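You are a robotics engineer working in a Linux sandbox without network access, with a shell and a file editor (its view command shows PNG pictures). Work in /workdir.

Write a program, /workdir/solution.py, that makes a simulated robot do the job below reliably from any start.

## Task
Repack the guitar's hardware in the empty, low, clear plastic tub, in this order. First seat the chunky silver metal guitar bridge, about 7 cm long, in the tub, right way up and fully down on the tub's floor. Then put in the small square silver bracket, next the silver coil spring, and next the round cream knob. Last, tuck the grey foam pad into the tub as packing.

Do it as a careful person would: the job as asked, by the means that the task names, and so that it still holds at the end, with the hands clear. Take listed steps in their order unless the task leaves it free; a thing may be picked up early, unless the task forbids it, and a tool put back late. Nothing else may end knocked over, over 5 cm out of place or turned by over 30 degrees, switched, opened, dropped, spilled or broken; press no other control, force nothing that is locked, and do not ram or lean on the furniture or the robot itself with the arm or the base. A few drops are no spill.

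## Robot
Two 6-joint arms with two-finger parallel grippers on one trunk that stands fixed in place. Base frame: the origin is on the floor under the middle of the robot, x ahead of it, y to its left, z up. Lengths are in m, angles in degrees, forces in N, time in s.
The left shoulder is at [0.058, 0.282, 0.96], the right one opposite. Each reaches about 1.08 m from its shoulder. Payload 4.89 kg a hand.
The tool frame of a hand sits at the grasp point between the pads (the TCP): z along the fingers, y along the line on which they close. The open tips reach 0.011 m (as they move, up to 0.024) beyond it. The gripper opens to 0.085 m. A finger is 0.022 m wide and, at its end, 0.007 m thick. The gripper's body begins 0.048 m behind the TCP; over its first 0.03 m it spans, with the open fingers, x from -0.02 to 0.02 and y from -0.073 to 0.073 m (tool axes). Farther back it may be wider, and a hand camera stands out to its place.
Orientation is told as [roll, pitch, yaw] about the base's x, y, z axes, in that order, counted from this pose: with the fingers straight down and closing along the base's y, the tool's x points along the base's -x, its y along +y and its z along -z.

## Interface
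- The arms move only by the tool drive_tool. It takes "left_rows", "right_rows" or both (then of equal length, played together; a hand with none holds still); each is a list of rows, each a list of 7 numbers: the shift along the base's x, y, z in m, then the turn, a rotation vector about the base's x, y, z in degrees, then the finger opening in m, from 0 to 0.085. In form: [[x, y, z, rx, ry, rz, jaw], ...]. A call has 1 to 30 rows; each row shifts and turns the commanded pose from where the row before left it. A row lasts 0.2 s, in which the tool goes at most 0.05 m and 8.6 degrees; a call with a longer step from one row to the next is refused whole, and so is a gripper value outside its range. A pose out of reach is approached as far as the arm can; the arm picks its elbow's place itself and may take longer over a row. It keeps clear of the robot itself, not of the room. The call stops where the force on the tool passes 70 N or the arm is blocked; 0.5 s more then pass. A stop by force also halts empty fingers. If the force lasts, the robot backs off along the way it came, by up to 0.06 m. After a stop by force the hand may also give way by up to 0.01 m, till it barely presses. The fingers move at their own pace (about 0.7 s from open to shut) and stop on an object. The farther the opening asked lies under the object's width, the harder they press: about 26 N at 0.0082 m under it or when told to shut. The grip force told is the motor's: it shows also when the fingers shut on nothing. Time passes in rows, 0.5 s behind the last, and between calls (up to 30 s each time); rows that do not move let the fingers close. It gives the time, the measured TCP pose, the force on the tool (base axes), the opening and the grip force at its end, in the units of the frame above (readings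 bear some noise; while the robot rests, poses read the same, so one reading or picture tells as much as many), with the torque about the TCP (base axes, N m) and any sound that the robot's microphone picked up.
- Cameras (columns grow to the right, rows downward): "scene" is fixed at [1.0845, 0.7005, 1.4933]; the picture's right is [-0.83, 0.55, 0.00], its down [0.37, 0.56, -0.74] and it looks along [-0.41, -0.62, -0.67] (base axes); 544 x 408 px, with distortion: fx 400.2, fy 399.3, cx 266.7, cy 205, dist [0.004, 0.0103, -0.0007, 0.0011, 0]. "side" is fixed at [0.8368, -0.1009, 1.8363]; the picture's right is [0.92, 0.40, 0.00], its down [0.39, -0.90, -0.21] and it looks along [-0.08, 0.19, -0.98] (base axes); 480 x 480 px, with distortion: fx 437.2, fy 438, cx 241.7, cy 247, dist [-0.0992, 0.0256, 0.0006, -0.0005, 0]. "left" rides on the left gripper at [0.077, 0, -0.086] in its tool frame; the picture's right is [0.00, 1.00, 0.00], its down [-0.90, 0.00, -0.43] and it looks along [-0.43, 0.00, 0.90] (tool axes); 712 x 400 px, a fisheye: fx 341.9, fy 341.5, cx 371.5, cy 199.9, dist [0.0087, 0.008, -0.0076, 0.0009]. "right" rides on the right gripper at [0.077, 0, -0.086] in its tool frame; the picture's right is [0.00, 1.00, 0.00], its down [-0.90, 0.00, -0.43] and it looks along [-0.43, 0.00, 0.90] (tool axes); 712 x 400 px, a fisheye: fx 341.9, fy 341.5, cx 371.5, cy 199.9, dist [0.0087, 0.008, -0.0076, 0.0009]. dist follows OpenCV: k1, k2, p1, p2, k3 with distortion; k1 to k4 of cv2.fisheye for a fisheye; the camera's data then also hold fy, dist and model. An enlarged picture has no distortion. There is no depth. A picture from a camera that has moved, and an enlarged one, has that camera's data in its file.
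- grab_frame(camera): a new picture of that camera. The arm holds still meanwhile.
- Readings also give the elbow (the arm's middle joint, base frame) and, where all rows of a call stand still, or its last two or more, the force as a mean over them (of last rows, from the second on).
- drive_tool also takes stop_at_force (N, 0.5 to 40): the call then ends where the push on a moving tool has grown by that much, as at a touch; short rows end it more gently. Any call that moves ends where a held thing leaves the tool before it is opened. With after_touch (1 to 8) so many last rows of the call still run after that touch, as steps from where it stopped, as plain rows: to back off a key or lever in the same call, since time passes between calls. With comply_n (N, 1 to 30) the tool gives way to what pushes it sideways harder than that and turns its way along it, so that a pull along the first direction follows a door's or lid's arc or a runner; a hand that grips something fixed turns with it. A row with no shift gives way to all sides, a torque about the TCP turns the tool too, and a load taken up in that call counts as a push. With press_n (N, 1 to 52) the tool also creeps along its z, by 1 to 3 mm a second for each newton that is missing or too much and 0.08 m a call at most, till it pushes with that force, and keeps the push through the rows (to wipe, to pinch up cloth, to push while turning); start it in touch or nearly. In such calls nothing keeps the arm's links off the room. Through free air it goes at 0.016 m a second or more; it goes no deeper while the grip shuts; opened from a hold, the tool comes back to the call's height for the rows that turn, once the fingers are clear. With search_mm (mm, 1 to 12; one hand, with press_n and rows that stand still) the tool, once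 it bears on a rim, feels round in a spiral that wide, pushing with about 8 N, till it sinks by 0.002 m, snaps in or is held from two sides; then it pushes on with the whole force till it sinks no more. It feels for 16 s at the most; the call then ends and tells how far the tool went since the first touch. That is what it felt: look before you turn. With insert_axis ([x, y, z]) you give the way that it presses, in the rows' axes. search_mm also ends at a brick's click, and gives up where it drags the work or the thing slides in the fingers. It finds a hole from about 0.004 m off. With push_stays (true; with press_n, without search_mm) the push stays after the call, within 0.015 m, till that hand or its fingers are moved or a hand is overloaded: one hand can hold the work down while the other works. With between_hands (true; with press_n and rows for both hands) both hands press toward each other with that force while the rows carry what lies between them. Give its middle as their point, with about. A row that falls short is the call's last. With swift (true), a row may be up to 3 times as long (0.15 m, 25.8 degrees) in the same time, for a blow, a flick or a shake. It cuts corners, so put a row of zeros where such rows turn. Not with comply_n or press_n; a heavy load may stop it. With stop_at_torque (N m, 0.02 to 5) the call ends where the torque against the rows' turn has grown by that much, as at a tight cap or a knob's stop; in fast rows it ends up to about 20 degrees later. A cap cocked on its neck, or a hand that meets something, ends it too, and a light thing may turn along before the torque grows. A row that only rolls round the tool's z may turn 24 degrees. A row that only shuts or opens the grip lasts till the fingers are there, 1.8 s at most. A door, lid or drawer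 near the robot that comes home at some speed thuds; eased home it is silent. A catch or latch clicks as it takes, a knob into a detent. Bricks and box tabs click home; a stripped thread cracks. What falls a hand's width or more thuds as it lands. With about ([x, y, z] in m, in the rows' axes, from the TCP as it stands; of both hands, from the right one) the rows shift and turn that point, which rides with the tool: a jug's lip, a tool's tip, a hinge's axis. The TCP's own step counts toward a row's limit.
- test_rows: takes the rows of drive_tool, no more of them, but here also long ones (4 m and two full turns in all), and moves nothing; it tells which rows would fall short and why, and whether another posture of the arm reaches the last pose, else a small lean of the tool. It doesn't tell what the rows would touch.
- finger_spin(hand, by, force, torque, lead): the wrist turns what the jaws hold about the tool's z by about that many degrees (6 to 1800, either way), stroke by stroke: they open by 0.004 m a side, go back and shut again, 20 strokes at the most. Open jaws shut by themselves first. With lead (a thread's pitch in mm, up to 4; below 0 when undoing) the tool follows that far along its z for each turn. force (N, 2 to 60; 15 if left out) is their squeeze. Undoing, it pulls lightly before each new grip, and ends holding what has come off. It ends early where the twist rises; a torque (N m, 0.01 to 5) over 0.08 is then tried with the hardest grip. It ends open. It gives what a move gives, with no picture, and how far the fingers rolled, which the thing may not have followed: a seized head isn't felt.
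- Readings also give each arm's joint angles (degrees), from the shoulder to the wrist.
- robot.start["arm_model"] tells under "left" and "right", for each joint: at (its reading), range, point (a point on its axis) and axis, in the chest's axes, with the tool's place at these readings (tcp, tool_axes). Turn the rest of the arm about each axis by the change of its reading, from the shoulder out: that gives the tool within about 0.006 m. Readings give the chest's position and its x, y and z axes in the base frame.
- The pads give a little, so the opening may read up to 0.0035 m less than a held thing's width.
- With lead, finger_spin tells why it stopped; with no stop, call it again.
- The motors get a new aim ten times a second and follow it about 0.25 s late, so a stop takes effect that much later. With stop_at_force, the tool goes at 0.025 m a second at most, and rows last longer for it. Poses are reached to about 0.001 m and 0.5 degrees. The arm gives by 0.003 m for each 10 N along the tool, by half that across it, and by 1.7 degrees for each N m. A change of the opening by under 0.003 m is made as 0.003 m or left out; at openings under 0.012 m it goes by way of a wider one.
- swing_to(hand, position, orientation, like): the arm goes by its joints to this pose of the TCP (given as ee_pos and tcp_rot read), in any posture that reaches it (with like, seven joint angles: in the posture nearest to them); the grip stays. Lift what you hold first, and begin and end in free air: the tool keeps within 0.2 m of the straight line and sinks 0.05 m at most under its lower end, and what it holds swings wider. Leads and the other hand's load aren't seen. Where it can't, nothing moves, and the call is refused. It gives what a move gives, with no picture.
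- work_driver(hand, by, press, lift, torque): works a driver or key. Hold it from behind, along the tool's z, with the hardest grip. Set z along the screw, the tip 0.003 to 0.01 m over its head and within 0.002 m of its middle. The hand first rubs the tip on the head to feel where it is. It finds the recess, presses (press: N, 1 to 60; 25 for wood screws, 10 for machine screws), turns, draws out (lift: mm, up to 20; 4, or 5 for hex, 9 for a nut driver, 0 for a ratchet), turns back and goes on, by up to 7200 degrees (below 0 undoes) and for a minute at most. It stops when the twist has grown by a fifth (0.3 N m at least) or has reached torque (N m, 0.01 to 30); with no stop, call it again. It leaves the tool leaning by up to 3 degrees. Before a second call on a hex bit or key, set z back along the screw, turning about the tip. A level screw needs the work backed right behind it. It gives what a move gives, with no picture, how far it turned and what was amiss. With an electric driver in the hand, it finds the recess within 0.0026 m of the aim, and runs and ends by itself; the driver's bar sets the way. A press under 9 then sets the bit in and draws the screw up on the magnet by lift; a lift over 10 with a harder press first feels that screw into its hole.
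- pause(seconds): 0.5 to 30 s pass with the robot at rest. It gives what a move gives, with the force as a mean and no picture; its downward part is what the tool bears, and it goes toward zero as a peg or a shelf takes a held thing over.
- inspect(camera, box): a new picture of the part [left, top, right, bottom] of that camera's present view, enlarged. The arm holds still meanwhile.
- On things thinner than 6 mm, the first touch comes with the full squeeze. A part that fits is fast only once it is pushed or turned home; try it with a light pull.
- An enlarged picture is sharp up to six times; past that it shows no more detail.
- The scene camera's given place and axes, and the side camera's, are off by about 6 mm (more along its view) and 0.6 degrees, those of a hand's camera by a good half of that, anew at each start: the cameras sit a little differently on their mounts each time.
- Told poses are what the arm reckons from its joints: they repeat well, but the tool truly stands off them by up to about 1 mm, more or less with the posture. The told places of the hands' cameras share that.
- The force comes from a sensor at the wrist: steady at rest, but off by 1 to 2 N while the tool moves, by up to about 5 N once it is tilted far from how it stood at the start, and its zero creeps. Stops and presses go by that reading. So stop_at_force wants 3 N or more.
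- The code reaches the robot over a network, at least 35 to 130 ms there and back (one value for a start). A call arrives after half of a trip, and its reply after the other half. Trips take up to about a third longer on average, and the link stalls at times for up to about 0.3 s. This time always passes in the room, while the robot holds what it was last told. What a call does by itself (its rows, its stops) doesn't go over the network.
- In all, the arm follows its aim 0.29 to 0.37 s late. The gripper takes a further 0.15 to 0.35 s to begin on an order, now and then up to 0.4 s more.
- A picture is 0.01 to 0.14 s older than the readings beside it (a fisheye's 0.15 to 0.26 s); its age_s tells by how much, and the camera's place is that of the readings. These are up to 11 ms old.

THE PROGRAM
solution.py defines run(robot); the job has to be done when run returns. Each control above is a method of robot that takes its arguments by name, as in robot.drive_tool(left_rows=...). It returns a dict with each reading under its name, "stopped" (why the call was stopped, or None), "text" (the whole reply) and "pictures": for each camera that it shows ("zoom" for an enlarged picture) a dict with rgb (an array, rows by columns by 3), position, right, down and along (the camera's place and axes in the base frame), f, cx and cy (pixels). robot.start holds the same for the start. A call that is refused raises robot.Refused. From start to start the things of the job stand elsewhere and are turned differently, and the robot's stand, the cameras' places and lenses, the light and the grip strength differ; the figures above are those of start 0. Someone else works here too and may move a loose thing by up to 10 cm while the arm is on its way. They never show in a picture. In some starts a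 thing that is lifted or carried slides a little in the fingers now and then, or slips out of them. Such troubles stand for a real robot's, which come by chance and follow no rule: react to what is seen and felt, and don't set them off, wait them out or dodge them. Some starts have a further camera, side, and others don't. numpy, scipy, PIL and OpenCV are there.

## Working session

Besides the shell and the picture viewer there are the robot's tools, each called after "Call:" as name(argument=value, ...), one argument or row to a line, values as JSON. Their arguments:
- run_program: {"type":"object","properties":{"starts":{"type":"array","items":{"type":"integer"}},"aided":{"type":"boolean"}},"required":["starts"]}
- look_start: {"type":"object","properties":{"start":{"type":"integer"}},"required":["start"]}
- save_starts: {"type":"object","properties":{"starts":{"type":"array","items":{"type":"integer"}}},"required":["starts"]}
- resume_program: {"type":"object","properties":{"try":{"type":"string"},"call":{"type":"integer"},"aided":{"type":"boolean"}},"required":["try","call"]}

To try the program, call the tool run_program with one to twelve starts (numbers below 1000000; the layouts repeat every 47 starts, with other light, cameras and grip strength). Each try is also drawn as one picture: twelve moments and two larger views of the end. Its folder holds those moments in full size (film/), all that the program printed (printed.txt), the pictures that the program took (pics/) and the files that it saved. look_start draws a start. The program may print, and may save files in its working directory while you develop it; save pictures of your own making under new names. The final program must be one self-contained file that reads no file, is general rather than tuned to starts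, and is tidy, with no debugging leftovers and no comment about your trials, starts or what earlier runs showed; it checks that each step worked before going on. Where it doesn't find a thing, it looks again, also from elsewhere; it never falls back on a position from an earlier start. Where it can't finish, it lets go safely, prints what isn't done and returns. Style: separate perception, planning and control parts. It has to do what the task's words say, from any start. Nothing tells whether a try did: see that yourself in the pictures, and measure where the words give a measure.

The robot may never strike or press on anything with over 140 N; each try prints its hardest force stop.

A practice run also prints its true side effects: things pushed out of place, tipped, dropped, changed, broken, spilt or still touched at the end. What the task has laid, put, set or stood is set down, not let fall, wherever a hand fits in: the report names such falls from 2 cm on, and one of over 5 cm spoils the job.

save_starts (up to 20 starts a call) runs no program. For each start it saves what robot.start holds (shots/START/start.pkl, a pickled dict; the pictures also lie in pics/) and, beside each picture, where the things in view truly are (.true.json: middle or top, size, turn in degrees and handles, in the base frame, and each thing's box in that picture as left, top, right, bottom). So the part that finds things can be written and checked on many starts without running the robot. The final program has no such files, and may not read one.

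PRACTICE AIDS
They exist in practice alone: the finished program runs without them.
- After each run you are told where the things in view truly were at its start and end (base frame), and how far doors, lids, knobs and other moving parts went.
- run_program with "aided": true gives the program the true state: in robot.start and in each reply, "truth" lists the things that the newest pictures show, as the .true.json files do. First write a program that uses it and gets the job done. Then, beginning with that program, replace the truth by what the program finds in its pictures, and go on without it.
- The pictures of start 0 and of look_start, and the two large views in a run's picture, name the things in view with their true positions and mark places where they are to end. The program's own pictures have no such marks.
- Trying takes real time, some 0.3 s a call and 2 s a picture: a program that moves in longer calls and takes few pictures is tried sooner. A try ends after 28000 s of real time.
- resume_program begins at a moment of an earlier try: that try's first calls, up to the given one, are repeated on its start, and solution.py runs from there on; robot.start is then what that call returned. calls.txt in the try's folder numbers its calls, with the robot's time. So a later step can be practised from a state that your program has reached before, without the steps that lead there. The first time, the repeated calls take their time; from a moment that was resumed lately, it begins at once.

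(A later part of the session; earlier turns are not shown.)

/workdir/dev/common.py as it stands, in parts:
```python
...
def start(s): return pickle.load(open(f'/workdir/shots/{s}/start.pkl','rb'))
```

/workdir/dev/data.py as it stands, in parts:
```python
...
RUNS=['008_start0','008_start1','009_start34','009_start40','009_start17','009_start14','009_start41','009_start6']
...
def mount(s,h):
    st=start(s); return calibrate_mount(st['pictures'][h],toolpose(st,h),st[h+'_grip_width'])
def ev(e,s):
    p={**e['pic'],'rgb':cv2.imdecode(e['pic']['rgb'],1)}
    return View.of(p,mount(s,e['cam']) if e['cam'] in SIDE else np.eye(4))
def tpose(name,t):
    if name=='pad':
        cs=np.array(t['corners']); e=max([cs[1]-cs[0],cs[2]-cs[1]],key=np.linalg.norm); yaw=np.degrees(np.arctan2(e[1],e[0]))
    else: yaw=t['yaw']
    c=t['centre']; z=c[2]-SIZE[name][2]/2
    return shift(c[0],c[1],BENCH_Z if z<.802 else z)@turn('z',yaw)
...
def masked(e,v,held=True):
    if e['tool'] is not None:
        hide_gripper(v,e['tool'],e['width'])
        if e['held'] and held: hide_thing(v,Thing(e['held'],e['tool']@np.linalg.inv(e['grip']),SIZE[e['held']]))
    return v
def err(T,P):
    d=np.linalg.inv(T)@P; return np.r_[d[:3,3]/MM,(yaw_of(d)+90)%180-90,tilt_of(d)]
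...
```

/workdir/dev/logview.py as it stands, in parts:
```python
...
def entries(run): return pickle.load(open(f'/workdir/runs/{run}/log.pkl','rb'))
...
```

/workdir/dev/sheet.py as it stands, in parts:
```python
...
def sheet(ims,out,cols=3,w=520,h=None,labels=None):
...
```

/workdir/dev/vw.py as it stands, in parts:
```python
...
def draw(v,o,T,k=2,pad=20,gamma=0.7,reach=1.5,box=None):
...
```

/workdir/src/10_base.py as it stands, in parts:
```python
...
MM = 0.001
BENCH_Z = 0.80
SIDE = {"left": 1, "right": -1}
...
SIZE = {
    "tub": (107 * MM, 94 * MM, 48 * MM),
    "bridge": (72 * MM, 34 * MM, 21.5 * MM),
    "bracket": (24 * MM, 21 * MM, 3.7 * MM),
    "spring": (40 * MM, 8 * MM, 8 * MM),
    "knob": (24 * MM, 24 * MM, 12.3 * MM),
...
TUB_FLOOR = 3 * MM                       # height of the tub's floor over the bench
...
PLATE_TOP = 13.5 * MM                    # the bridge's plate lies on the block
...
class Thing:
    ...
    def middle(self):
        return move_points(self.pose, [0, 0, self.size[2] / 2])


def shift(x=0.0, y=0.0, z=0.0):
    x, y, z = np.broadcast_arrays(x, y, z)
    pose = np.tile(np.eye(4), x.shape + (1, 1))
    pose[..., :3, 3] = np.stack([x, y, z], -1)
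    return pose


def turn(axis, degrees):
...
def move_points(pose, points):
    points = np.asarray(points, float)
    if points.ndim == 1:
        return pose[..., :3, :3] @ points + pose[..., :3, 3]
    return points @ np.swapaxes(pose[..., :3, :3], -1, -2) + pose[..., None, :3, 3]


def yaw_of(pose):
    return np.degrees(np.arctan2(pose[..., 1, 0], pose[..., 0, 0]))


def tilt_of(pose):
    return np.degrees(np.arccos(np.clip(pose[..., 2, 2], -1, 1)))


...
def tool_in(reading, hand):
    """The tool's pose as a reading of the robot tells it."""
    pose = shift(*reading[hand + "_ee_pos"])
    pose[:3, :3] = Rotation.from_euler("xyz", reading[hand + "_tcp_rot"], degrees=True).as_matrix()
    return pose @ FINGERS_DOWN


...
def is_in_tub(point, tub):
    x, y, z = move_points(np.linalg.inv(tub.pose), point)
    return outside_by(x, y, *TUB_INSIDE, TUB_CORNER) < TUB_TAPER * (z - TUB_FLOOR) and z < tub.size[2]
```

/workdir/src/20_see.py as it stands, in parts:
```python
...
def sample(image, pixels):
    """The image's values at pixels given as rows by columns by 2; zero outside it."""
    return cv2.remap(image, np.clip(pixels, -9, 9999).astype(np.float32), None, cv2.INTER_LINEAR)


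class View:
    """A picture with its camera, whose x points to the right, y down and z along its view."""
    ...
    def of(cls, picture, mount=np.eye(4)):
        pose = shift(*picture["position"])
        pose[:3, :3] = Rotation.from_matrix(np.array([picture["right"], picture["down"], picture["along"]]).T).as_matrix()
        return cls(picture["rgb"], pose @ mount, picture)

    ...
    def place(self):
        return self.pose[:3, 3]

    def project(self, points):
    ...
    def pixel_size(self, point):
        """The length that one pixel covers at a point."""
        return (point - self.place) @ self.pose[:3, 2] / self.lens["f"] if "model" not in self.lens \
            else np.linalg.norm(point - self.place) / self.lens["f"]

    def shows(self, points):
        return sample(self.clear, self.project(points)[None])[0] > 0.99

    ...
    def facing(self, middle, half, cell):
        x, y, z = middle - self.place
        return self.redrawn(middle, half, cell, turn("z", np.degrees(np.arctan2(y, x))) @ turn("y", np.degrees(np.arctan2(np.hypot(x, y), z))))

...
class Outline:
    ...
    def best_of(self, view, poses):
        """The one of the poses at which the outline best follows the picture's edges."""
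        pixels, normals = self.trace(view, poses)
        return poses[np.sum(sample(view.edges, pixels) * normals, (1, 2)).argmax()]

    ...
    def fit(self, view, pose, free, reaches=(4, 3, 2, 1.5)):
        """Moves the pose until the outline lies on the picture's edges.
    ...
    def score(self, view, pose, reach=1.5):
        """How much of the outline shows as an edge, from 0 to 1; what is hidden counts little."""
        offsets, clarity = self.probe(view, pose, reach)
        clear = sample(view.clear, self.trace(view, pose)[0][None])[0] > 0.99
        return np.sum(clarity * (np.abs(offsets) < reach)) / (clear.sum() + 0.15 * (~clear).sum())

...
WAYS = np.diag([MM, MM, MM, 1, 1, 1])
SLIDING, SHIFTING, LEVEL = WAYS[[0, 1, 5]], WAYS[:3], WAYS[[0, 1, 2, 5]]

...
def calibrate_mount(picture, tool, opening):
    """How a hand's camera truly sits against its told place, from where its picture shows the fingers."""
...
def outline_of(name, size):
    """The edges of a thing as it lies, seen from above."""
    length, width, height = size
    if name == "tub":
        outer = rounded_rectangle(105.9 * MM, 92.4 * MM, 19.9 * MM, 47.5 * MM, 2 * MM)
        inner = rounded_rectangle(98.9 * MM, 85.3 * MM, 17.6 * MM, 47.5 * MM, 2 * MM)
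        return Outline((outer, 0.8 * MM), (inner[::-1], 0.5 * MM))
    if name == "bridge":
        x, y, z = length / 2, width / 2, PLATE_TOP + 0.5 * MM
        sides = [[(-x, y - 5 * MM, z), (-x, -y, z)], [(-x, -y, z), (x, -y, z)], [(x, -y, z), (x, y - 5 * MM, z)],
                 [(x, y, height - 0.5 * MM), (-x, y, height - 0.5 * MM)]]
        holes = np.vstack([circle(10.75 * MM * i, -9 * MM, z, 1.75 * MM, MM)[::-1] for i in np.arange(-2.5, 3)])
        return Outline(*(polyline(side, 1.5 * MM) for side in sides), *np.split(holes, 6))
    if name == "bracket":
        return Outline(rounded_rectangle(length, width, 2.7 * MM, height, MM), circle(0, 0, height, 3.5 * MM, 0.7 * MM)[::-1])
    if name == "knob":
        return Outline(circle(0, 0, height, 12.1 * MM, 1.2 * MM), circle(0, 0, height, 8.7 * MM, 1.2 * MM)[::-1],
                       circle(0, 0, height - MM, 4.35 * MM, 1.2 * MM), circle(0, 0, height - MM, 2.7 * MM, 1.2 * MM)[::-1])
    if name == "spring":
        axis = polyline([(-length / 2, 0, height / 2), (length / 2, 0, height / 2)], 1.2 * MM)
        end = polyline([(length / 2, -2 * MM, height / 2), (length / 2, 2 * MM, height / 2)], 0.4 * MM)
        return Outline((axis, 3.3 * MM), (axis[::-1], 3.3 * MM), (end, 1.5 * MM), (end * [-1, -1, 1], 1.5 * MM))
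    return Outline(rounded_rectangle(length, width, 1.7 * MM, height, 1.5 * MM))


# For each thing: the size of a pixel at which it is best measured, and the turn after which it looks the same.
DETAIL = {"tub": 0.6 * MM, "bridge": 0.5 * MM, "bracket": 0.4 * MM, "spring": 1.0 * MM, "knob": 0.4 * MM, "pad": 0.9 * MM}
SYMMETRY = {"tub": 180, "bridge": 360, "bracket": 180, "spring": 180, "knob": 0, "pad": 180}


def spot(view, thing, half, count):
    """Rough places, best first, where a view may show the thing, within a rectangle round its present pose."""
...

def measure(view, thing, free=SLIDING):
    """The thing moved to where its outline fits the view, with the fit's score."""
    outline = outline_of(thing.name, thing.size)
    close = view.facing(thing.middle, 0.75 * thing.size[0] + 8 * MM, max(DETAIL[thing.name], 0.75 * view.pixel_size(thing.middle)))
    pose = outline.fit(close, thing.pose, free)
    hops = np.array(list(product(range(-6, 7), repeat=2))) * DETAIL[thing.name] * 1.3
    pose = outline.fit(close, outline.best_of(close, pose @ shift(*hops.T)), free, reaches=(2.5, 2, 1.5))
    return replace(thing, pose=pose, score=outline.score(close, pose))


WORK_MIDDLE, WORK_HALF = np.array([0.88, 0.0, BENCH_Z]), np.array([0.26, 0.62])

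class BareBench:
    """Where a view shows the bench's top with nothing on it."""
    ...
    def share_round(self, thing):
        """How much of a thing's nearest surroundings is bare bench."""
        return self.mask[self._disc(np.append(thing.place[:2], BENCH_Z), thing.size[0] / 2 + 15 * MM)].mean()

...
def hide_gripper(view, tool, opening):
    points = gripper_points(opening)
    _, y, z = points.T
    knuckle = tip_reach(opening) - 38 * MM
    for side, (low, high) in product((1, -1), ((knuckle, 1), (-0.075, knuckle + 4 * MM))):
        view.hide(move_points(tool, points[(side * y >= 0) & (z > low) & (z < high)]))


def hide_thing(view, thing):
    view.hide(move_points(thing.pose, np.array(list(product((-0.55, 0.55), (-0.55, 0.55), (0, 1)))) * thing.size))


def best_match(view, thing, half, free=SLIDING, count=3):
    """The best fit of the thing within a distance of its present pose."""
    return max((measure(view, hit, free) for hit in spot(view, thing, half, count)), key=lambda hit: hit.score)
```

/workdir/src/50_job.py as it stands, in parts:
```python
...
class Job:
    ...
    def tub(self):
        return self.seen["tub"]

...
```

View /workdir/view/a.png

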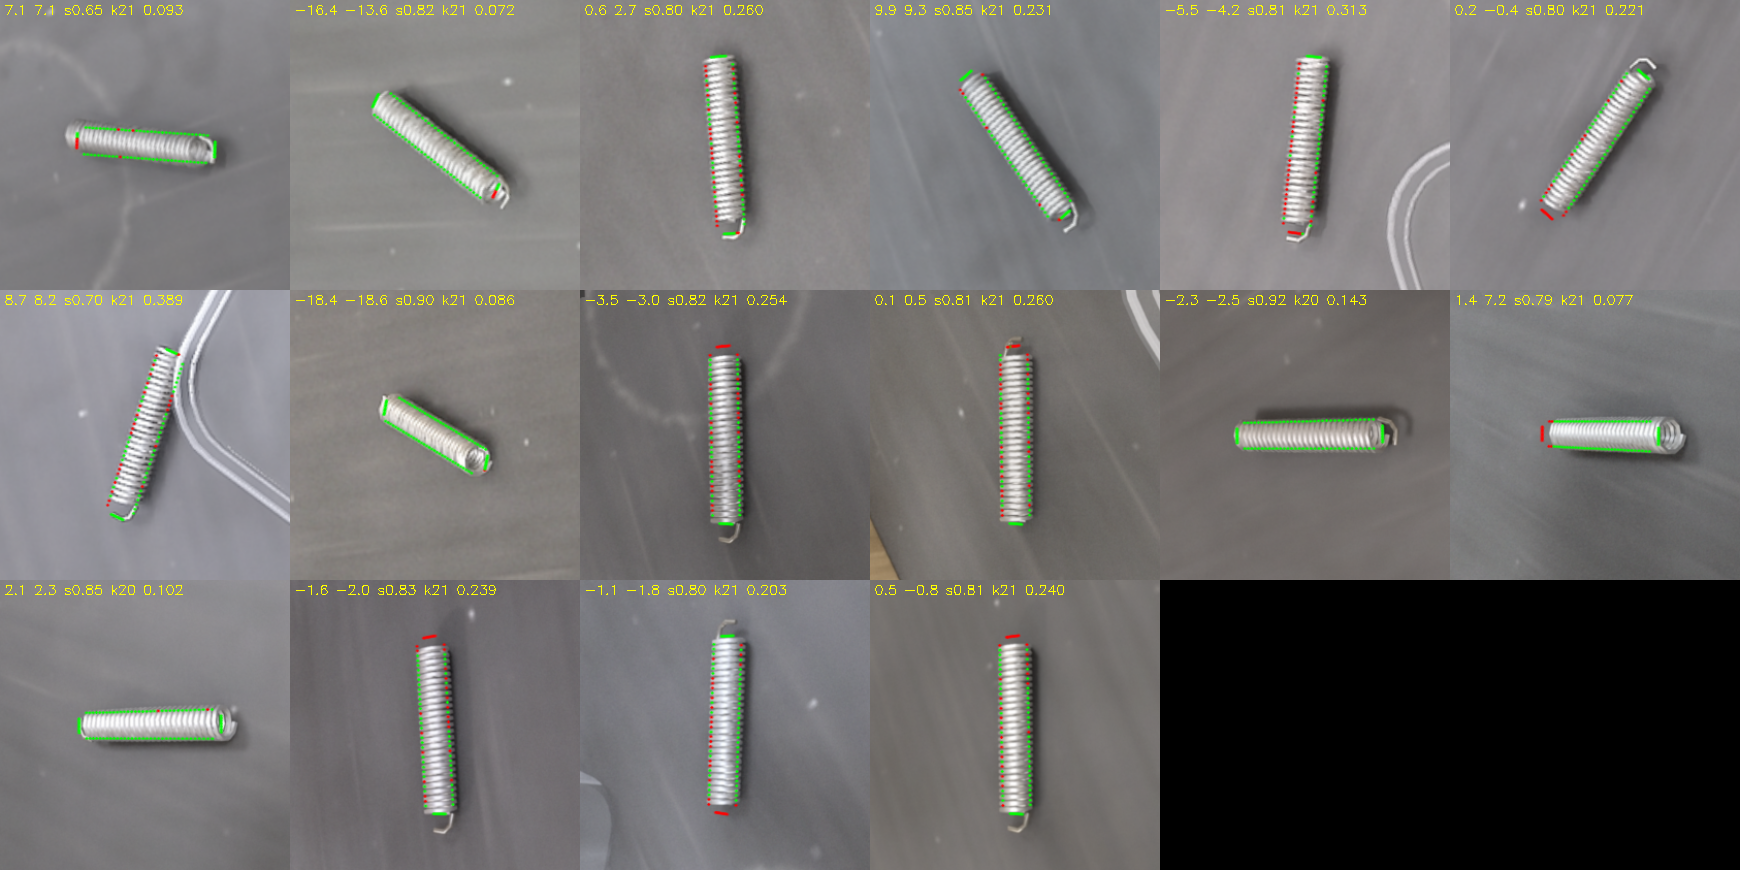

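```bash
cd /workdir; python - <<'E'
s=open('src/20_see.py').read()
s=s.replace("""(length / 2, 2 * MM, height / 2)], 0.4 * MM)""","""(length / 2, 2 * MM, height / 2)], 0.8 * MM)""").replace("(end, 1.5 * MM), (end * [-1, -1, 1], 1.5 * MM)","(end, MM), (end * [-1, -1, 1], MM)")
a=s.index('def measure('); b=s.index('WORK_MIDDLE, WORK_HALF =')
s=s[:a]+'''def shows_coils(view, spring):
    """Whether the brightness along a spring's back rises and falls at the pitch of its coils."""
    x, y = np.meshgrid(np.linspace(-16, 16, 160), (-1.5, 0, 1.5))
    pixels = view.project(move_points(spring.pose, np.stack([x, y, 0 * x + 6], -1) * MM))
    shade = np.log(sample(view.rgb, pixels).mean(-1) + 10)
    waves = np.abs(np.fft.rfft((shade - shade.mean(1, keepdims=True)) * np.hanning(160))).mean(0) / 40
    return waves[18:25].max() > 0.02


def measure(view, thing, free=SLIDING):
    """The thing moved to where its outline fits the view, with the fit's score."""
    outline, pixel = outline_of(thing.name, thing.size), view.pixel_size(thing.middle)
    cell = max(DETAIL[thing.name], 0.75 * pixel)
    close = view.facing(thing.middle, 0.75 * thing.size[0] + 8 * MM, cell)
    pose = outline.fit(close, thing.pose, free)
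    hops = np.array(list(product(range(-6, 7), repeat=2))) * 1.3 * cell
    pose = outline.fit(close, outline.best_of(close, pose @ shift(*hops.T)), free, reaches=(2.5, 2, 1.5))
    thing = replace(thing, pose=pose, score=outline.score(close, pose))
    if thing.name == "spring" and pixel < 0.3 * MM and not shows_coils(view, thing):
        thing.score /= 2
    return thing


def recognise(view, guesses, half, free=SLIDING):
    """The best fit within a distance of any of the guesses, or None if that is not the thing."""
    fits = [measure(view, hit, free) for guess in guesses for hit in spot(view, guess, half, 3)]
    best = max(fits, key=lambda fit: fit.score)
    return best if best.score > SURE[best.name] else None


'''+s[b:]
s=s[:s.index('def best_match')]
s=s.replace('''# For each thing: the size of a pixel at which it is best measured, and the turn after which it looks the same.
''','''# For each thing: the size of a pixel at which it is best measured, the turn after which it looks the same,
# and the score from which a fit is believed.
''').replace('''"knob": 0, "pad": 180}
''','''"knob": 0, "pad": 180}
SURE = {"tub": 0.5, "bridge": 0.65, "bracket": 0.72, "spring": 0.55, "knob": 0.6, "pad": 0.68}
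''')
s=s.replace("SLIDING, SHIFTING, LEVEL = WAYS[[0, 1, 5]], WAYS[:3], WAYS[[0, 1, 2, 5]]","SLIDING, SHIFTING, LEVEL, PITCHING = WAYS[[0, 1, 5]], WAYS[:3], WAYS[[0, 1, 2, 5]], WAYS[[0, 1, 2, 4, 5]]")
s+='''def on_bench(thing):
    """The thing lying level on the bench under its present place."""
    return replace(thing, pose=shift(*thing.place[:2], BENCH_Z) @ turn("z", yaw_of(thing.pose)))


def ways_to_lie(thing):
    """The thing on the bench; the pad also on its other faces."""
    length, width, height = SIZE[thing.name]
    sizes = [(length, width, height)] + [(length, height, width), (width, height, length)] * (thing.name == "pad")
    return [replace(on_bench(thing), size=size) for size in sizes]


def offset_in(views, things):
    """By how much the views, on the whole, show the things beside their known places."""
    offsets = [hit.place - thing.place for view in views for thing in things if view.shows(thing.middle[None])[0]
               for hit in spot(view, thing, 0.045, 1) if hit.score > SURE[thing.name] + 0.05]
    return np.median(offsets, 0) if offsets else np.zeros(3)


class Eyes:
    """All looking. Fixed cameras find things; a hand's camera measures them."""

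    def __init__(self, robot):
        self.robot, start = robot, robot.start
        self.pictures = dict(start["pictures"])
        self.fixed = [camera for camera in ("side", "scene") if camera in self.pictures]
        self.mounts = {camera: np.eye(4) for camera in self.fixed}
        self.in_tool = {}
        for hand in SIDE:
            tool = tool_in(start, hand)
            self.mounts[hand] = calibrate_mount(self.pictures[hand], tool, start[hand + "_grip_width"])
            self.in_tool[hand] = np.linalg.inv(tool) @ View.of(self.pictures[hand]).pose

    def _view(self, camera, picture, arm=None):
        view = View.of(picture, self.mounts[camera])
        if arm:
            hide_gripper(view, arm.pose, arm.width)
        return view

    def whole(self, camera, arm=None):
        self.pictures[camera] = self.robot.grab_frame(camera=camera)["pictures"][camera]
        return self._view(camera, self.pictures[camera], arm)

    def enlarged(self, camera, middle, radius, arm=None):
        """A view of the surroundings of a point, or None if they are out of the camera's sight."""
        view = self._view(camera, self.pictures[camera])
        if arm:
            view.pose = arm.pose @ self.in_tool[camera] @ self.mounts[camera]
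        pixel, reach = view.project(middle), radius / view.pixel_size(middle)
        box = np.clip([pixel - reach, pixel + reach], 0, np.subtract(view.clear.shape[::-1], 1)).astype(int)
        if (box[1] - box[0]).min() < max(0.7 * reach, 12):
            return None
        return self._view(camera, self.robot.inspect(camera=camera, box=box.ravel().tolist())["pictures"]["zoom"], arm)

    def _search(self, camera, view, name, known, arm=None):
        """Tries the likeliest places in a whole view, each in an enlarged picture."""
        bare = BareBench(view)
        guesses = ways_to_lie(Thing(name, shift(*WORK_MIDDLE), SIZE[name]))
        hits = [hit for guess in guesses for hit in spot(view, guess, WORK_HALF, 8)
                if all(np.linalg.norm(hit.place - other.place) > 0.3 * other.size[1] + 5 * MM for other in known)]
        merits = np.array([hit.score * min(0.5 + 3 * bare.share_round(hit), 1) for hit in hits])
        for i in np.argsort(-merits)[:3]:
            if merits[i] < 0.65 * SURE[name] or name == "spring" and merits[i] < 0.8 * hits[i].score:
                break
            zoom = self.enlarged(camera, hits[i].middle, hits[i].size[0] / 2 + 0.04, arm)
            thing = zoom and recognise(zoom, [hits[i]], 0.015, LEVEL if name == "tub" else SLIDING)
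            if thing:
                return replace(on_bench(thing), pose=shift(*hits[i].place) @ turn("z", yaw_of(thing.pose)))
        return None

    def survey(self):
        """The things that the first fixed camera shows; the hands' cameras then set all fixed ones right."""
        views = {camera: self._view(camera, picture) for camera, picture in self.pictures.items()}
        things = []
        for name in ("tub", "bridge", "knob", "bracket", "pad", "spring"):
            things += filter(None, [self._search(self.fixed[0], views[self.fixed[0]], name, things)])
        offset = offset_in([views[hand] for hand in SIDE], things)
        things = [replace(thing, pose=shift(*offset) @ thing.pose) for thing in things]
        for camera in self.fixed:
            self.mounts[camera] = shift(*-offset_in([views[camera]], things) @ views[camera].pose[:3, :3])
        return {thing.name: thing for thing in things}

    def find(self, name, known):
        """Looks for a thing on the bench with each fixed camera in turn."""
        return next(filter(None, (self._search(camera, self.whole(camera), name, known) for camera in self.fixed)), None)

    def scan(self, arm, name, known):
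        """Looks for a thing on the bench with a hand's camera."""
        return self._search(arm.hand, self.whole(arm.hand, arm), name, known, arm)

    def bare_bench(self):
        return BareBench(self.whole(self.fixed[0]))

    def look_closely(self, arm, thing):
        """The thing measured from the hand, at its expected place or within a good hand's width, and that view."""
        guesses, free = ways_to_lie(thing), LEVEL if thing.name == "tub" else SLIDING
        for widely in (False, True):
            if widely:
                wide = self.whole(arm.hand, arm)
                guesses = [max((hit for guess in guesses for hit in spot(wide, guess, 0.13, 1)), key=lambda hit: hit.score)]
            view = self.enlarged(arm.hand, guesses[0].middle, thing.size[0] / 2 + 0.03, arm)
            if view and arm.held:
                hide_thing(view, arm.in_hand)
            found = view and recognise(view, guesses, 0.025, free)
            if found:
                return on_bench(found), view
        return None, None

    @staticmethod
    def find_inside(view, thing, tub):
        """The thing as a view shows it in the tub, on its floor or on the bridge, or None."""
        levels = (TUB_FLOOR,) if thing.name == "bridge" else (TUB_FLOOR, TUB_FLOOR + PLATE_TOP + 2 * MM)
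        guesses = [replace(thing, pose=shift(*tub.place[:2], BENCH_Z + z) @ turn("z", yaw_of(thing.pose))) for z in levels]
        found = recognise(view, guesses, 0.04, {"spring": SLIDING, "pad": LEVEL}.get(thing.name, WAYS))
        return found if found and is_in_tub(found.middle, tub) and found.middle[2] > BENCH_Z else None

    @staticmethod
    def find_in_hand(view, arm):
        """The held bridge as it truly sits between the fingers, or None."""
        view = View(view.rgb, view.pose, view.lens)
        hide_gripper(view, arm.pose, arm.width)
        held = arm.in_hand
        x, z, pitch = np.array(list(product(range(-15, 16), range(-9, 4), range(-24, 25, 4)))).T
        poses = held.pose @ shift(x * MM, 0, z * MM + PLATE_TOP) @ turn("y", pitch) @ shift(z=-PLATE_TOP)
        rough = outline_of(held.name, held.size).best_of(view.facing(held.middle, 0.07, MM), poses)
        held = measure(view, replace(held, pose=rough), PITCHING)
        return held if held.score > SURE["bridge"] else None
'''
open('src/20_see.py','w').write(s)
E
cd dev; cat > in1.py <<'E'
from data import *
import time
W=[];lab=[]
class A: pass
for r in RUNS:
    s=int(r.split('start')[1]); L=entries(r); last=None
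    for i,e in enumerate(L):
        if e['kind']!='close' or e['name']!='tub': continue
        v=masked(e,ev(e,s)); tub=Thing('tub',tpose('tub',e['truth']['tub']),SIZE['tub'])
        if e['held']:
            last=e['held']
            if last=='bridge':
                a=A(); a.pose=e['tool']; a.width=e['width']; a.in_hand=Thing('bridge',e['tool']@np.linalg.inv(e['grip']),SIZE['bridge']); t=time.time()
                m=Eyes.find_in_hand(v,a); print(r,'in hand',m and (err(a.in_hand.pose,m.pose),round(m.score,2)),'%.1fs'%(time.time()-t), m and err(tpose('bridge',e['truth']['bridge']),m.pose))
            continue
        n=last; tr=e['truth'].get(n)
        if not tr: print(r,n,'no truth'); continue
        T=tpose(n,tr); t=time.time(); old=dict(SURE); SURE[n]=0
        m=Eyes.find_inside(v,Thing(n,T,SIZE[n]),tub); SURE.update(old)
        print(r,n,tr.get('tilt'),m and (err(T,m.pose),round(m.score,2)),'%.1fs'%(time.time()-t))
        if m and n!='bridge': c=v.facing(tub.middle,.06,.4*MM); W.append(draw(c,outline_of(n,SIZE[n]),m.pose,1,pad=300,reach=2)); lab.append(f'{s} {n} {m.score:.2f}')
sheet(W,'../view/a.png',7,260,None,lab)
E
python in1.py | sort -s -k2,2
```

```text
008_start0 bracket 6 None 0.2s
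008_start1 bracket 6 None 0.2s
009_start34 bracket 0 (array([-18.83,   7.58,   2.71,  83.53,   9.82]), np.float64(0.41)) 0.2s
009_start40 bracket 6 (array([-52.39,  -6.9 , -13.65,  -0.31,   2.74]), np.float64(0.35)) 0.2s
009_start17 bracket 7 None 0.2s
009_start14 bracket 6 (array([-0.7 ,  0.21, -0.83, -0.7 ,  2.39]), np.float64(0.48)) 0.2s
009_start41 bracket 0 (array([  9.4 ,  -7.85,   1.44, -60.26,   2.83]), np.float64(0.39)) 0.2s
009_start6 bracket 0 None 0.2s
008_start0 bridge 0 (array([-0.31, -0.26, -0.54, -0.22,  0.3 ]), np.float64(0.95)) 0.6s
008_start1 bridge 0 (array([ 0.39, -0.63, -1.12, -0.34,  0.25]), np.float64(0.95)) 0.5s
009_start34 bridge 0 (array([-0.64, -0.34,  0.82,  0.23,  0.32]), np.float64(0.93)) 0.6s
009_start40 bridge 0 (array([ 1.37,  0.34,  0.29, -0.07,  0.39]), np.float64(0.84)) 0.6s
009_start17 bridge 0 (array([-0.68, -1.64,  0.45,  0.13,  0.09]), np.float64(0.93)) 0.5s
009_start14 bridge 0 (array([-0.04,  0.43, -0.72, -0.1 ,  0.61]), np.float64(0.93)) 0.6s
009_start41 bridge 0 (array([-1.21,  0.06,  0.5 ,  0.11,  0.43]), np.float64(0.94)) 0.5s
009_start6 bridge 0 (array([-0.1 , -0.9 ,  0.53,  0.16,  1.24]), np.float64(0.91)) 0.5s
008_start0 in hand (array([-1.1 , -0.13, -0.08,  0.13,  0.17]), np.float64(0.81)) 0.2s [-0.6  -0.12 -0.06  0.22  0.29]
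008_start1 in hand (array([-0.1 , -0.72, -3.49, -0.24,  0.35]), np.float64(0.8)) 0.2s [ 0.   -0.5  -2.12 -0.24  0.4 ]
009_start34 in hand (array([-0.27, -0.12, -3.28, -0.59,  0.34]), np.float64(0.72)) 0.2s [-0.83  2.44  0.9  -0.58 15.86]
009_start40 in hand (array([ 0.86,  0.19, -0.66,  0.12,  0.33]), np.float64(0.72)) 0.2s [ 0.77 -0.28  0.22 -0.08  0.73]
009_start17 in hand (array([-0.6 , -0.64, -1.79, -0.31,  1.25]), np.float64(0.67)) 0.3s [-1.78 -1.99 -0.13 -0.23  1.38]
009_start14 in hand None 0.2s None
009_start41 in hand (array([-0.54,  0.19,  0.72,  0.38,  0.39]), np.float64(0.84)) 0.2s [-1.02 -0.15 -0.01 -0.32  0.39]
009_start6 in hand (array([-0.25,  0.2 ,  0.07,  0.38,  0.04]), np.float64(0.73)) 0.2s [-0.55 -0.02  0.54  0.48  0.24]
008_start0 knob 6 (array([ 1.7 ,  0.76, -0.87, -0.65,  5.59]), np.float64(0.92)) 0.1s
008_start1 knob 6 (array([-0.51, -0.61, -1.61, -0.11,  5.64]), np.float64(0.88)) 0.1s
009_start34 knob 34 (array([-0.05, -0.53,  6.49, -0.11,  1.88]), np.float64(0.39)) 0.1s
009_start40 knob 6 (array([ 0.89,  0.21, -0.19, -0.17,  6.42]), np.float64(0.7)) 0.1s
009_start17 knob 7 (array([-2.62, -1.33, -0.21, -0.07,  6.86]), np.float64(0.57)) 0.1s
009_start14 knob 6 (array([-1.94,  1.87, -2.8 , -0.24,  8.46]), np.float64(0.59)) 0.1s
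009_start41 knob 15 (array([  6.32,  -4.14, -10.92,  -0.35,   6.28]), np.float64(0.34)) 0.1s
009_start6 knob 23 (array([ 0.41, -5.66, -4.13, -0.  ,  6.92]), np.float64(0.41)) 0.1s
008_start0 pad None (array([3.79, 2.66, 3.43, 0.4 , 0.  ]), np.float64(0.67)) 0.2s
008_start1 pad None (array([ 2.43, -0.37,  1.98, -0.39,  0.  ]), np.float64(0.75)) 0.2s
009_start34 pad None None 0.2s
009_start40 pad None (array([ 16.74,   8.06, -49.3 ,   1.15,   0.  ]), np.float64(0.63)) 0.2s
009_start17 pad None None 0.2s
009_start14 pad None (array([ 0.37, -0.07, -1.25,  0.4 ,  0.  ]), np.float64(0.84)) 0.2s
009_start41 pad None (array([ 28.05, -11.19, -50.47,   0.4 ,   0.  ]), np.float64(0.65)) 0.2s
009_start6 pad None (array([ 26.54,   0.  , -47.85,  -1.  ,   0.  ]), np.float64(0.6)) 0.2s
008_start0 spring 112 (array([-36.59, -10.72,  -1.  ,   1.1 ,   0.  ]), np.float64(0.41)) 0.1s
008_start1 spring 112 (array([-0.12,  0.82, -1.  , -0.02,  0.  ]), np.float64(0.51)) 0.1s
009_start34 spring 23 None 0.1s
009_start40 spring 22 None 0.1s
009_start17 spring 22 None 0.1s
009_start14 spring 22 (array([-13.55, -58.66,  -1.  ,   8.33,   0.  ]), np.float64(0.72)) 0.1s
009_start41 spring 68 (array([-1.18,  2.74, -1.  ,  1.19,  0.  ]), np.float64(0.71)) 0.1s
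009_start6 spring 22 (array([ 39.49, -19.67,  -1.  ,  -6.58,   0.  ]), np.float64(0.4)) 0.1s
```

View /workdir/view/a.png

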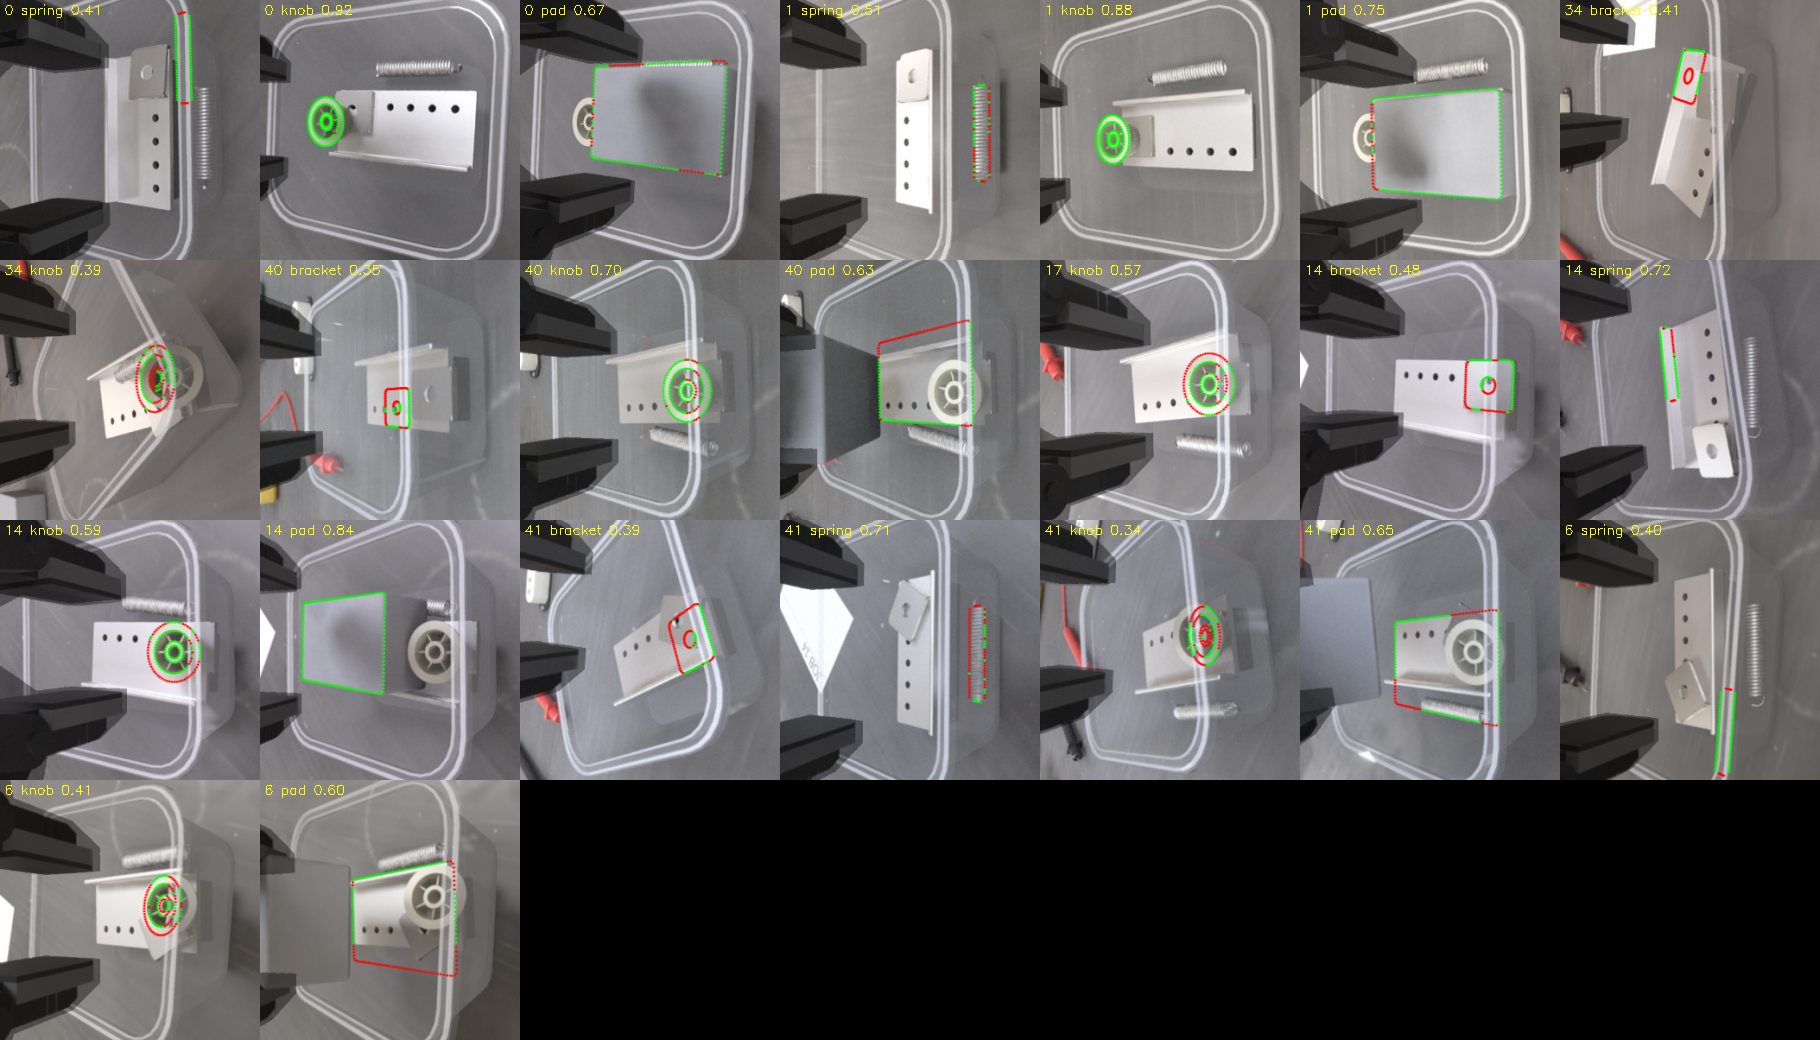

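```bash
cd /workdir/dev; cat > in2.py <<'E'
from data import *
W=[];lab=[]
class A: pass
SURE['bridge']=0
for r in RUNS:
    s=int(r.split('start')[1]); L=entries(r)
    for i,e in enumerate(L):
        if e['kind']=='close' and e['held']=='bridge':
            v=masked(e,ev(e,s),False); a=A(); a.pose=e['tool']; a.width=e['width']; a.in_hand=Thing('bridge',e['tool']@np.linalg.inv(e['grip']),SIZE['bridge'])
            m=Eyes.find_in_hand(v,a); W.append(draw(v,outline_of('bridge',m.size),m.pose,440,pad=50,reach=4)); lab.append(f'{s} {m.score:.2f} {err(a.in_hand.pose,m.pose)}')
sheet(W,'../view/a.png',4,440,None,lab)
E
python in2.py
```

```text
(no output)
```

View /workdir/view/a.png

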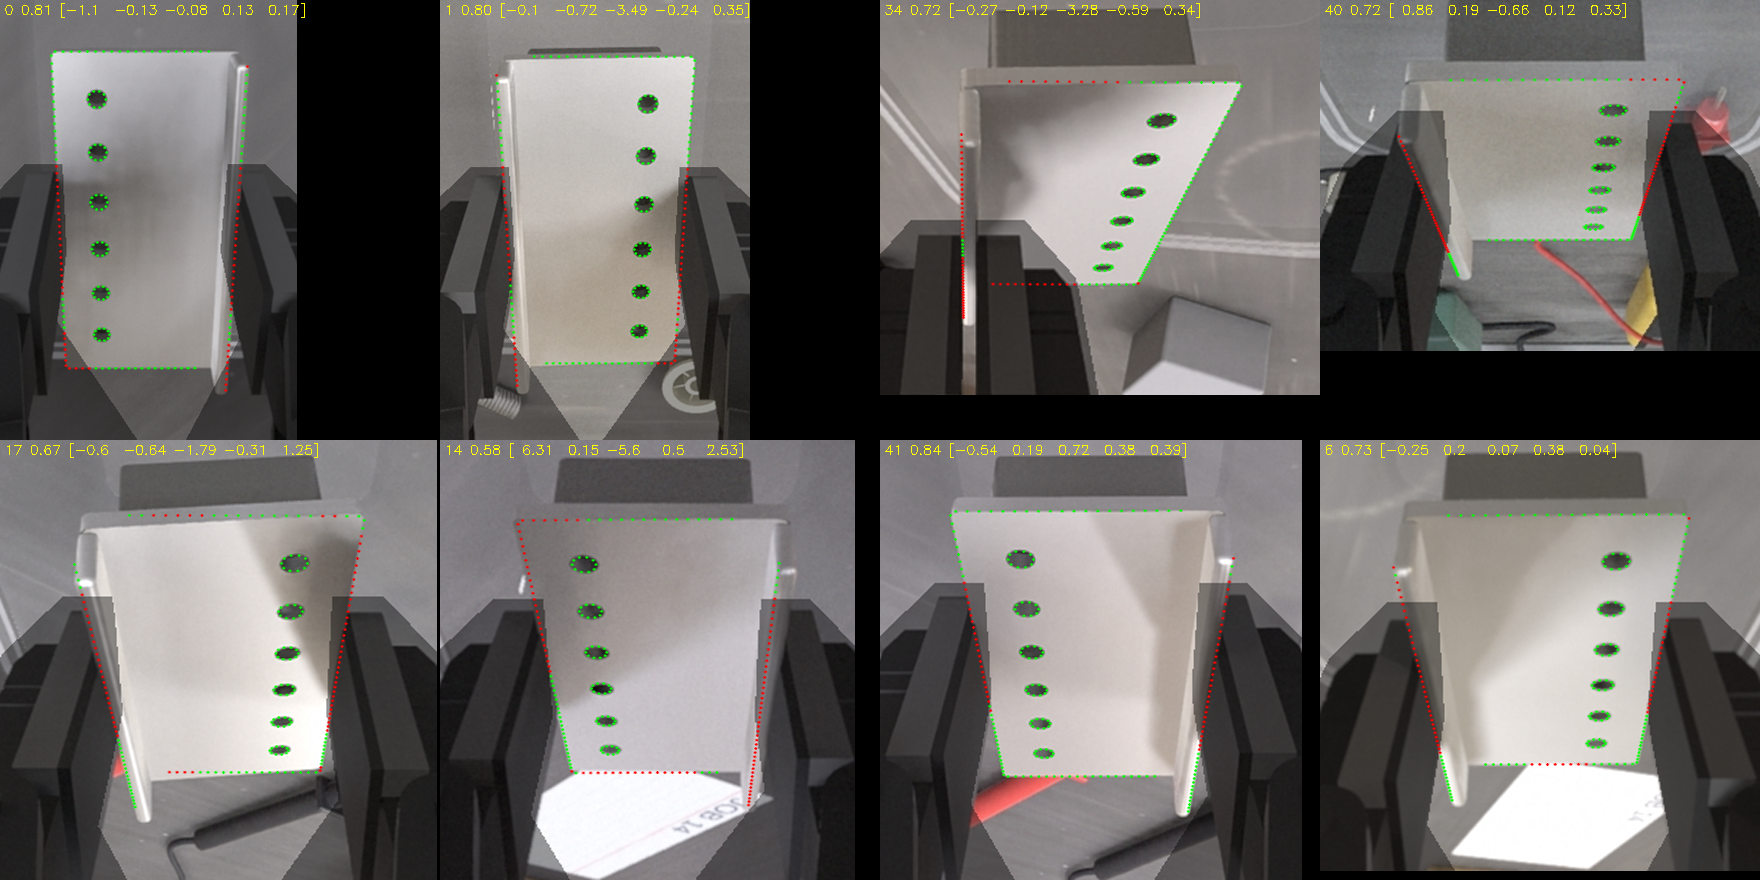

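```bash
cd /workdir/dev; cat > in3.py <<'E'
from data import *
class A: pass
SURE['bridge']=0
hg=hide_gripper
for r in RUNS:
    s=int(r.split('start')[1]); L=entries(r)
    for i,e in enumerate(L):
        if e['kind']=='close' and e['held']=='bridge':
          for mk in (hg,lambda *a:None):
            import load; load.hide_gripper=mk
            v=ev(e,s); a=A(); a.pose=e['tool']; a.width=e['width']; a.in_hand=Thing('bridge',e['tool']@np.linalg.inv(e['grip']),SIZE['bridge'])
            m=Eyes.find_in_hand(v,a); tr=e['truth']['bridge']
            print(s,'%.2f'%m.score,err(a.in_hand.pose,m.pose),'meas-true',(m.middle-tr['centre'])/MM,'nominal-true',(a.in_hand.middle-tr['centre'])/MM,tr['tilt'],'%.1f'%tilt_of(m.pose))
E
python in3.py
```

```text
0 0.81 [-1.1  -0.13 -0.08  0.13  0.17] meas-true [-0.54  0.39 -0.06] nominal-true [ 0.32 -0.36  0.02] 0 0.3
0 0.89 [-1.1  -0.13 -0.07  0.16  0.17] meas-true [-0.53  0.39 -0.05] nominal-true [ 0.32 -0.36  0.02] 0 0.3
1 0.80 [-0.1  -0.72 -3.49 -0.24  0.35] meas-true [-0.06  0.54 -2.12] nominal-true [-0.1  -0.17  1.37] 3 0.4
1 0.82 [-0.17 -0.67 -3.63 -0.35  0.36] meas-true [ 0.01  0.49 -2.27] nominal-true [-0.1  -0.17  1.37] 3 0.4
34 0.72 [-0.27 -0.12 -3.28 -0.59  0.34] meas-true [-0.21  1.01  0.49] nominal-true [-1.05  0.92  3.67] 17 15.9
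34 0.64 [-10.61   0.15  -3.11  -0.72   0.27] meas-true [ 3.   10.82  0.7 ] nominal-true [-1.05  0.92  3.67] 17 15.9
40 0.72 [ 0.86  0.19 -0.66  0.12  0.33] meas-true [-0.91  0.28  0.22] nominal-true [0.01 0.47 0.89] 1 0.7
40 0.80 [ 1.23  0.15 -0.52  0.25  0.27] meas-true [-1.27  0.33  0.36] nominal-true [0.01 0.47 0.89] 1 0.7
17 0.67 [-0.6  -0.64 -1.79 -0.31  1.25] meas-true [-0.27  2.53 -0.13] nominal-true [-0.11  1.82  1.66] 5 1.4
17 0.77 [-0.8  -0.63 -1.86 -0.06  1.29] meas-true [-0.12  2.66 -0.21] nominal-true [-0.11  1.82  1.66] 5 1.4
14 0.58 [ 6.31  0.15 -5.6   0.5   2.53] meas-true [ 3.9  -6.38 -5.08] nominal-true [ 0.16 -1.92  0.54] 1 2.4
14 0.60 [ 9.85  1.03 -1.48  0.2   0.31] meas-true [ 7.04 -8.96 -0.96] nominal-true [ 0.16 -1.92  0.54] 1 0.3
41 0.84 [-0.54  0.19  0.72  0.38  0.39] meas-true [-0.61 -0.73 -0.01] nominal-true [-0.13 -0.57 -0.73] 1 0.4
41 0.88 [-0.38  0.23  0.63  0.52  0.32] meas-true [-0.53 -0.61 -0.1 ] nominal-true [-0.13 -0.57 -0.73] 1 0.3
6 0.73 [-0.25  0.2   0.07  0.38  0.04] meas-true [ 0.19 -0.47  0.54] nominal-true [ 0.29 -0.17  0.47] 0 0.2
6 0.80 [-0.2   0.16  0.12  0.47  0.05] meas-true [ 0.21 -0.4   0.59] nominal-true [ 0.29 -0.17  0.47] 0 0.2
```

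```bash
cd /workdir/dev; cat > in4.py <<'E'
from data import *
class A: pass
SURE['bridge']=0
L=entries('009_start14'); e=[e for e in L if e['held']=='bridge'][0]
v=ev(e,14); a=A(); a.pose=e['tool']; a.width=e['width']; a.in_hand=Thing('bridge',e['tool']@np.linalg.inv(e['grip']),SIZE['bridge'])
m=Eyes.find_in_hand(v,a); o=outline_of('bridge',m.size); box=[230,330,500,640]
sheet([draw(v,o,T,2,box=box,reach=3) for T in (a.in_hand.pose,m.pose,tpose('bridge',e['truth']['bridge']))],'../view/a.png',3,560,640)
print(e['truth']['bridge'],e['cam'],mount(14,e['cam'])[:3,3]/MM,[(x['kind'],x['name'],x['held'],x['cam']) for x in L[5:14]])
E
python in4.py; cat ../runs/009_start14/trace.txt | head -20
```

```text
{'name': 'guitar bridge', 'centre': [0.952, 0.018, 0.866], 'size': [0.072, 0.034, 0.022], 'yaw': -52.0, 'tilt': 1, 'foot_top_z': [0.855, 0.877]} left [ 3.13  1.98 -3.89] [('far', 'pad', None, 'scene'), ('fingers', None, None, 'left'), ('close', 'bridge', None, 'left'), ('base', 'bridge', None, 'scene'), ('far', 'bridge', None, 'scene'), ('close', 'bridge', None, 'left'), ('close', 'tub', 'bridge', 'left'), ('close', 'tub', None, 'left'), ('fingers', None, None, 'right')]
bridge
  direct left 0.034 25 0.0021 6.2
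  short -0.0001
  TROUBLE the bridge slipped out [21, 6]
  direct left 0.034 25 0.0021 6.1
  short 0.0003
  down -0.0002 [0.6, 0.2, -2.2] 0.034
  truth {'name': 'guitar bridge', 'centre': [0.953, 0.017, 0.815], 'size': [0.072, 0.034, 0.022], 'yaw': -52.0, 'tilt': 0, 'foot_top_z': [0.804, 0.825]}
  in tub [-0.8  0.6  4.2] 0
bracket
  direct right 0.021 25 0.0 8.8
  short -0.0005
  TROUBLE the fingers missed the bracket [58, 75]
  direct left 0.021 20 0.0 5.5
  short -0.0006
  down -0.001 [0.3, 0.6, 1.7] 0.0207
  truth {'name': 'jack bracket', 'centre': [0.933, 0.037, 0.818], 'size': [0.024, 0.021, 0.004], 'yaw': -53.0, 'tilt': 6, 'foot_top_z': [0.815, 0.821]}
  in tub [-28.9  -2.8  16.2] -1
spring
  direct left 0.04 25 0.0138 16.9
```

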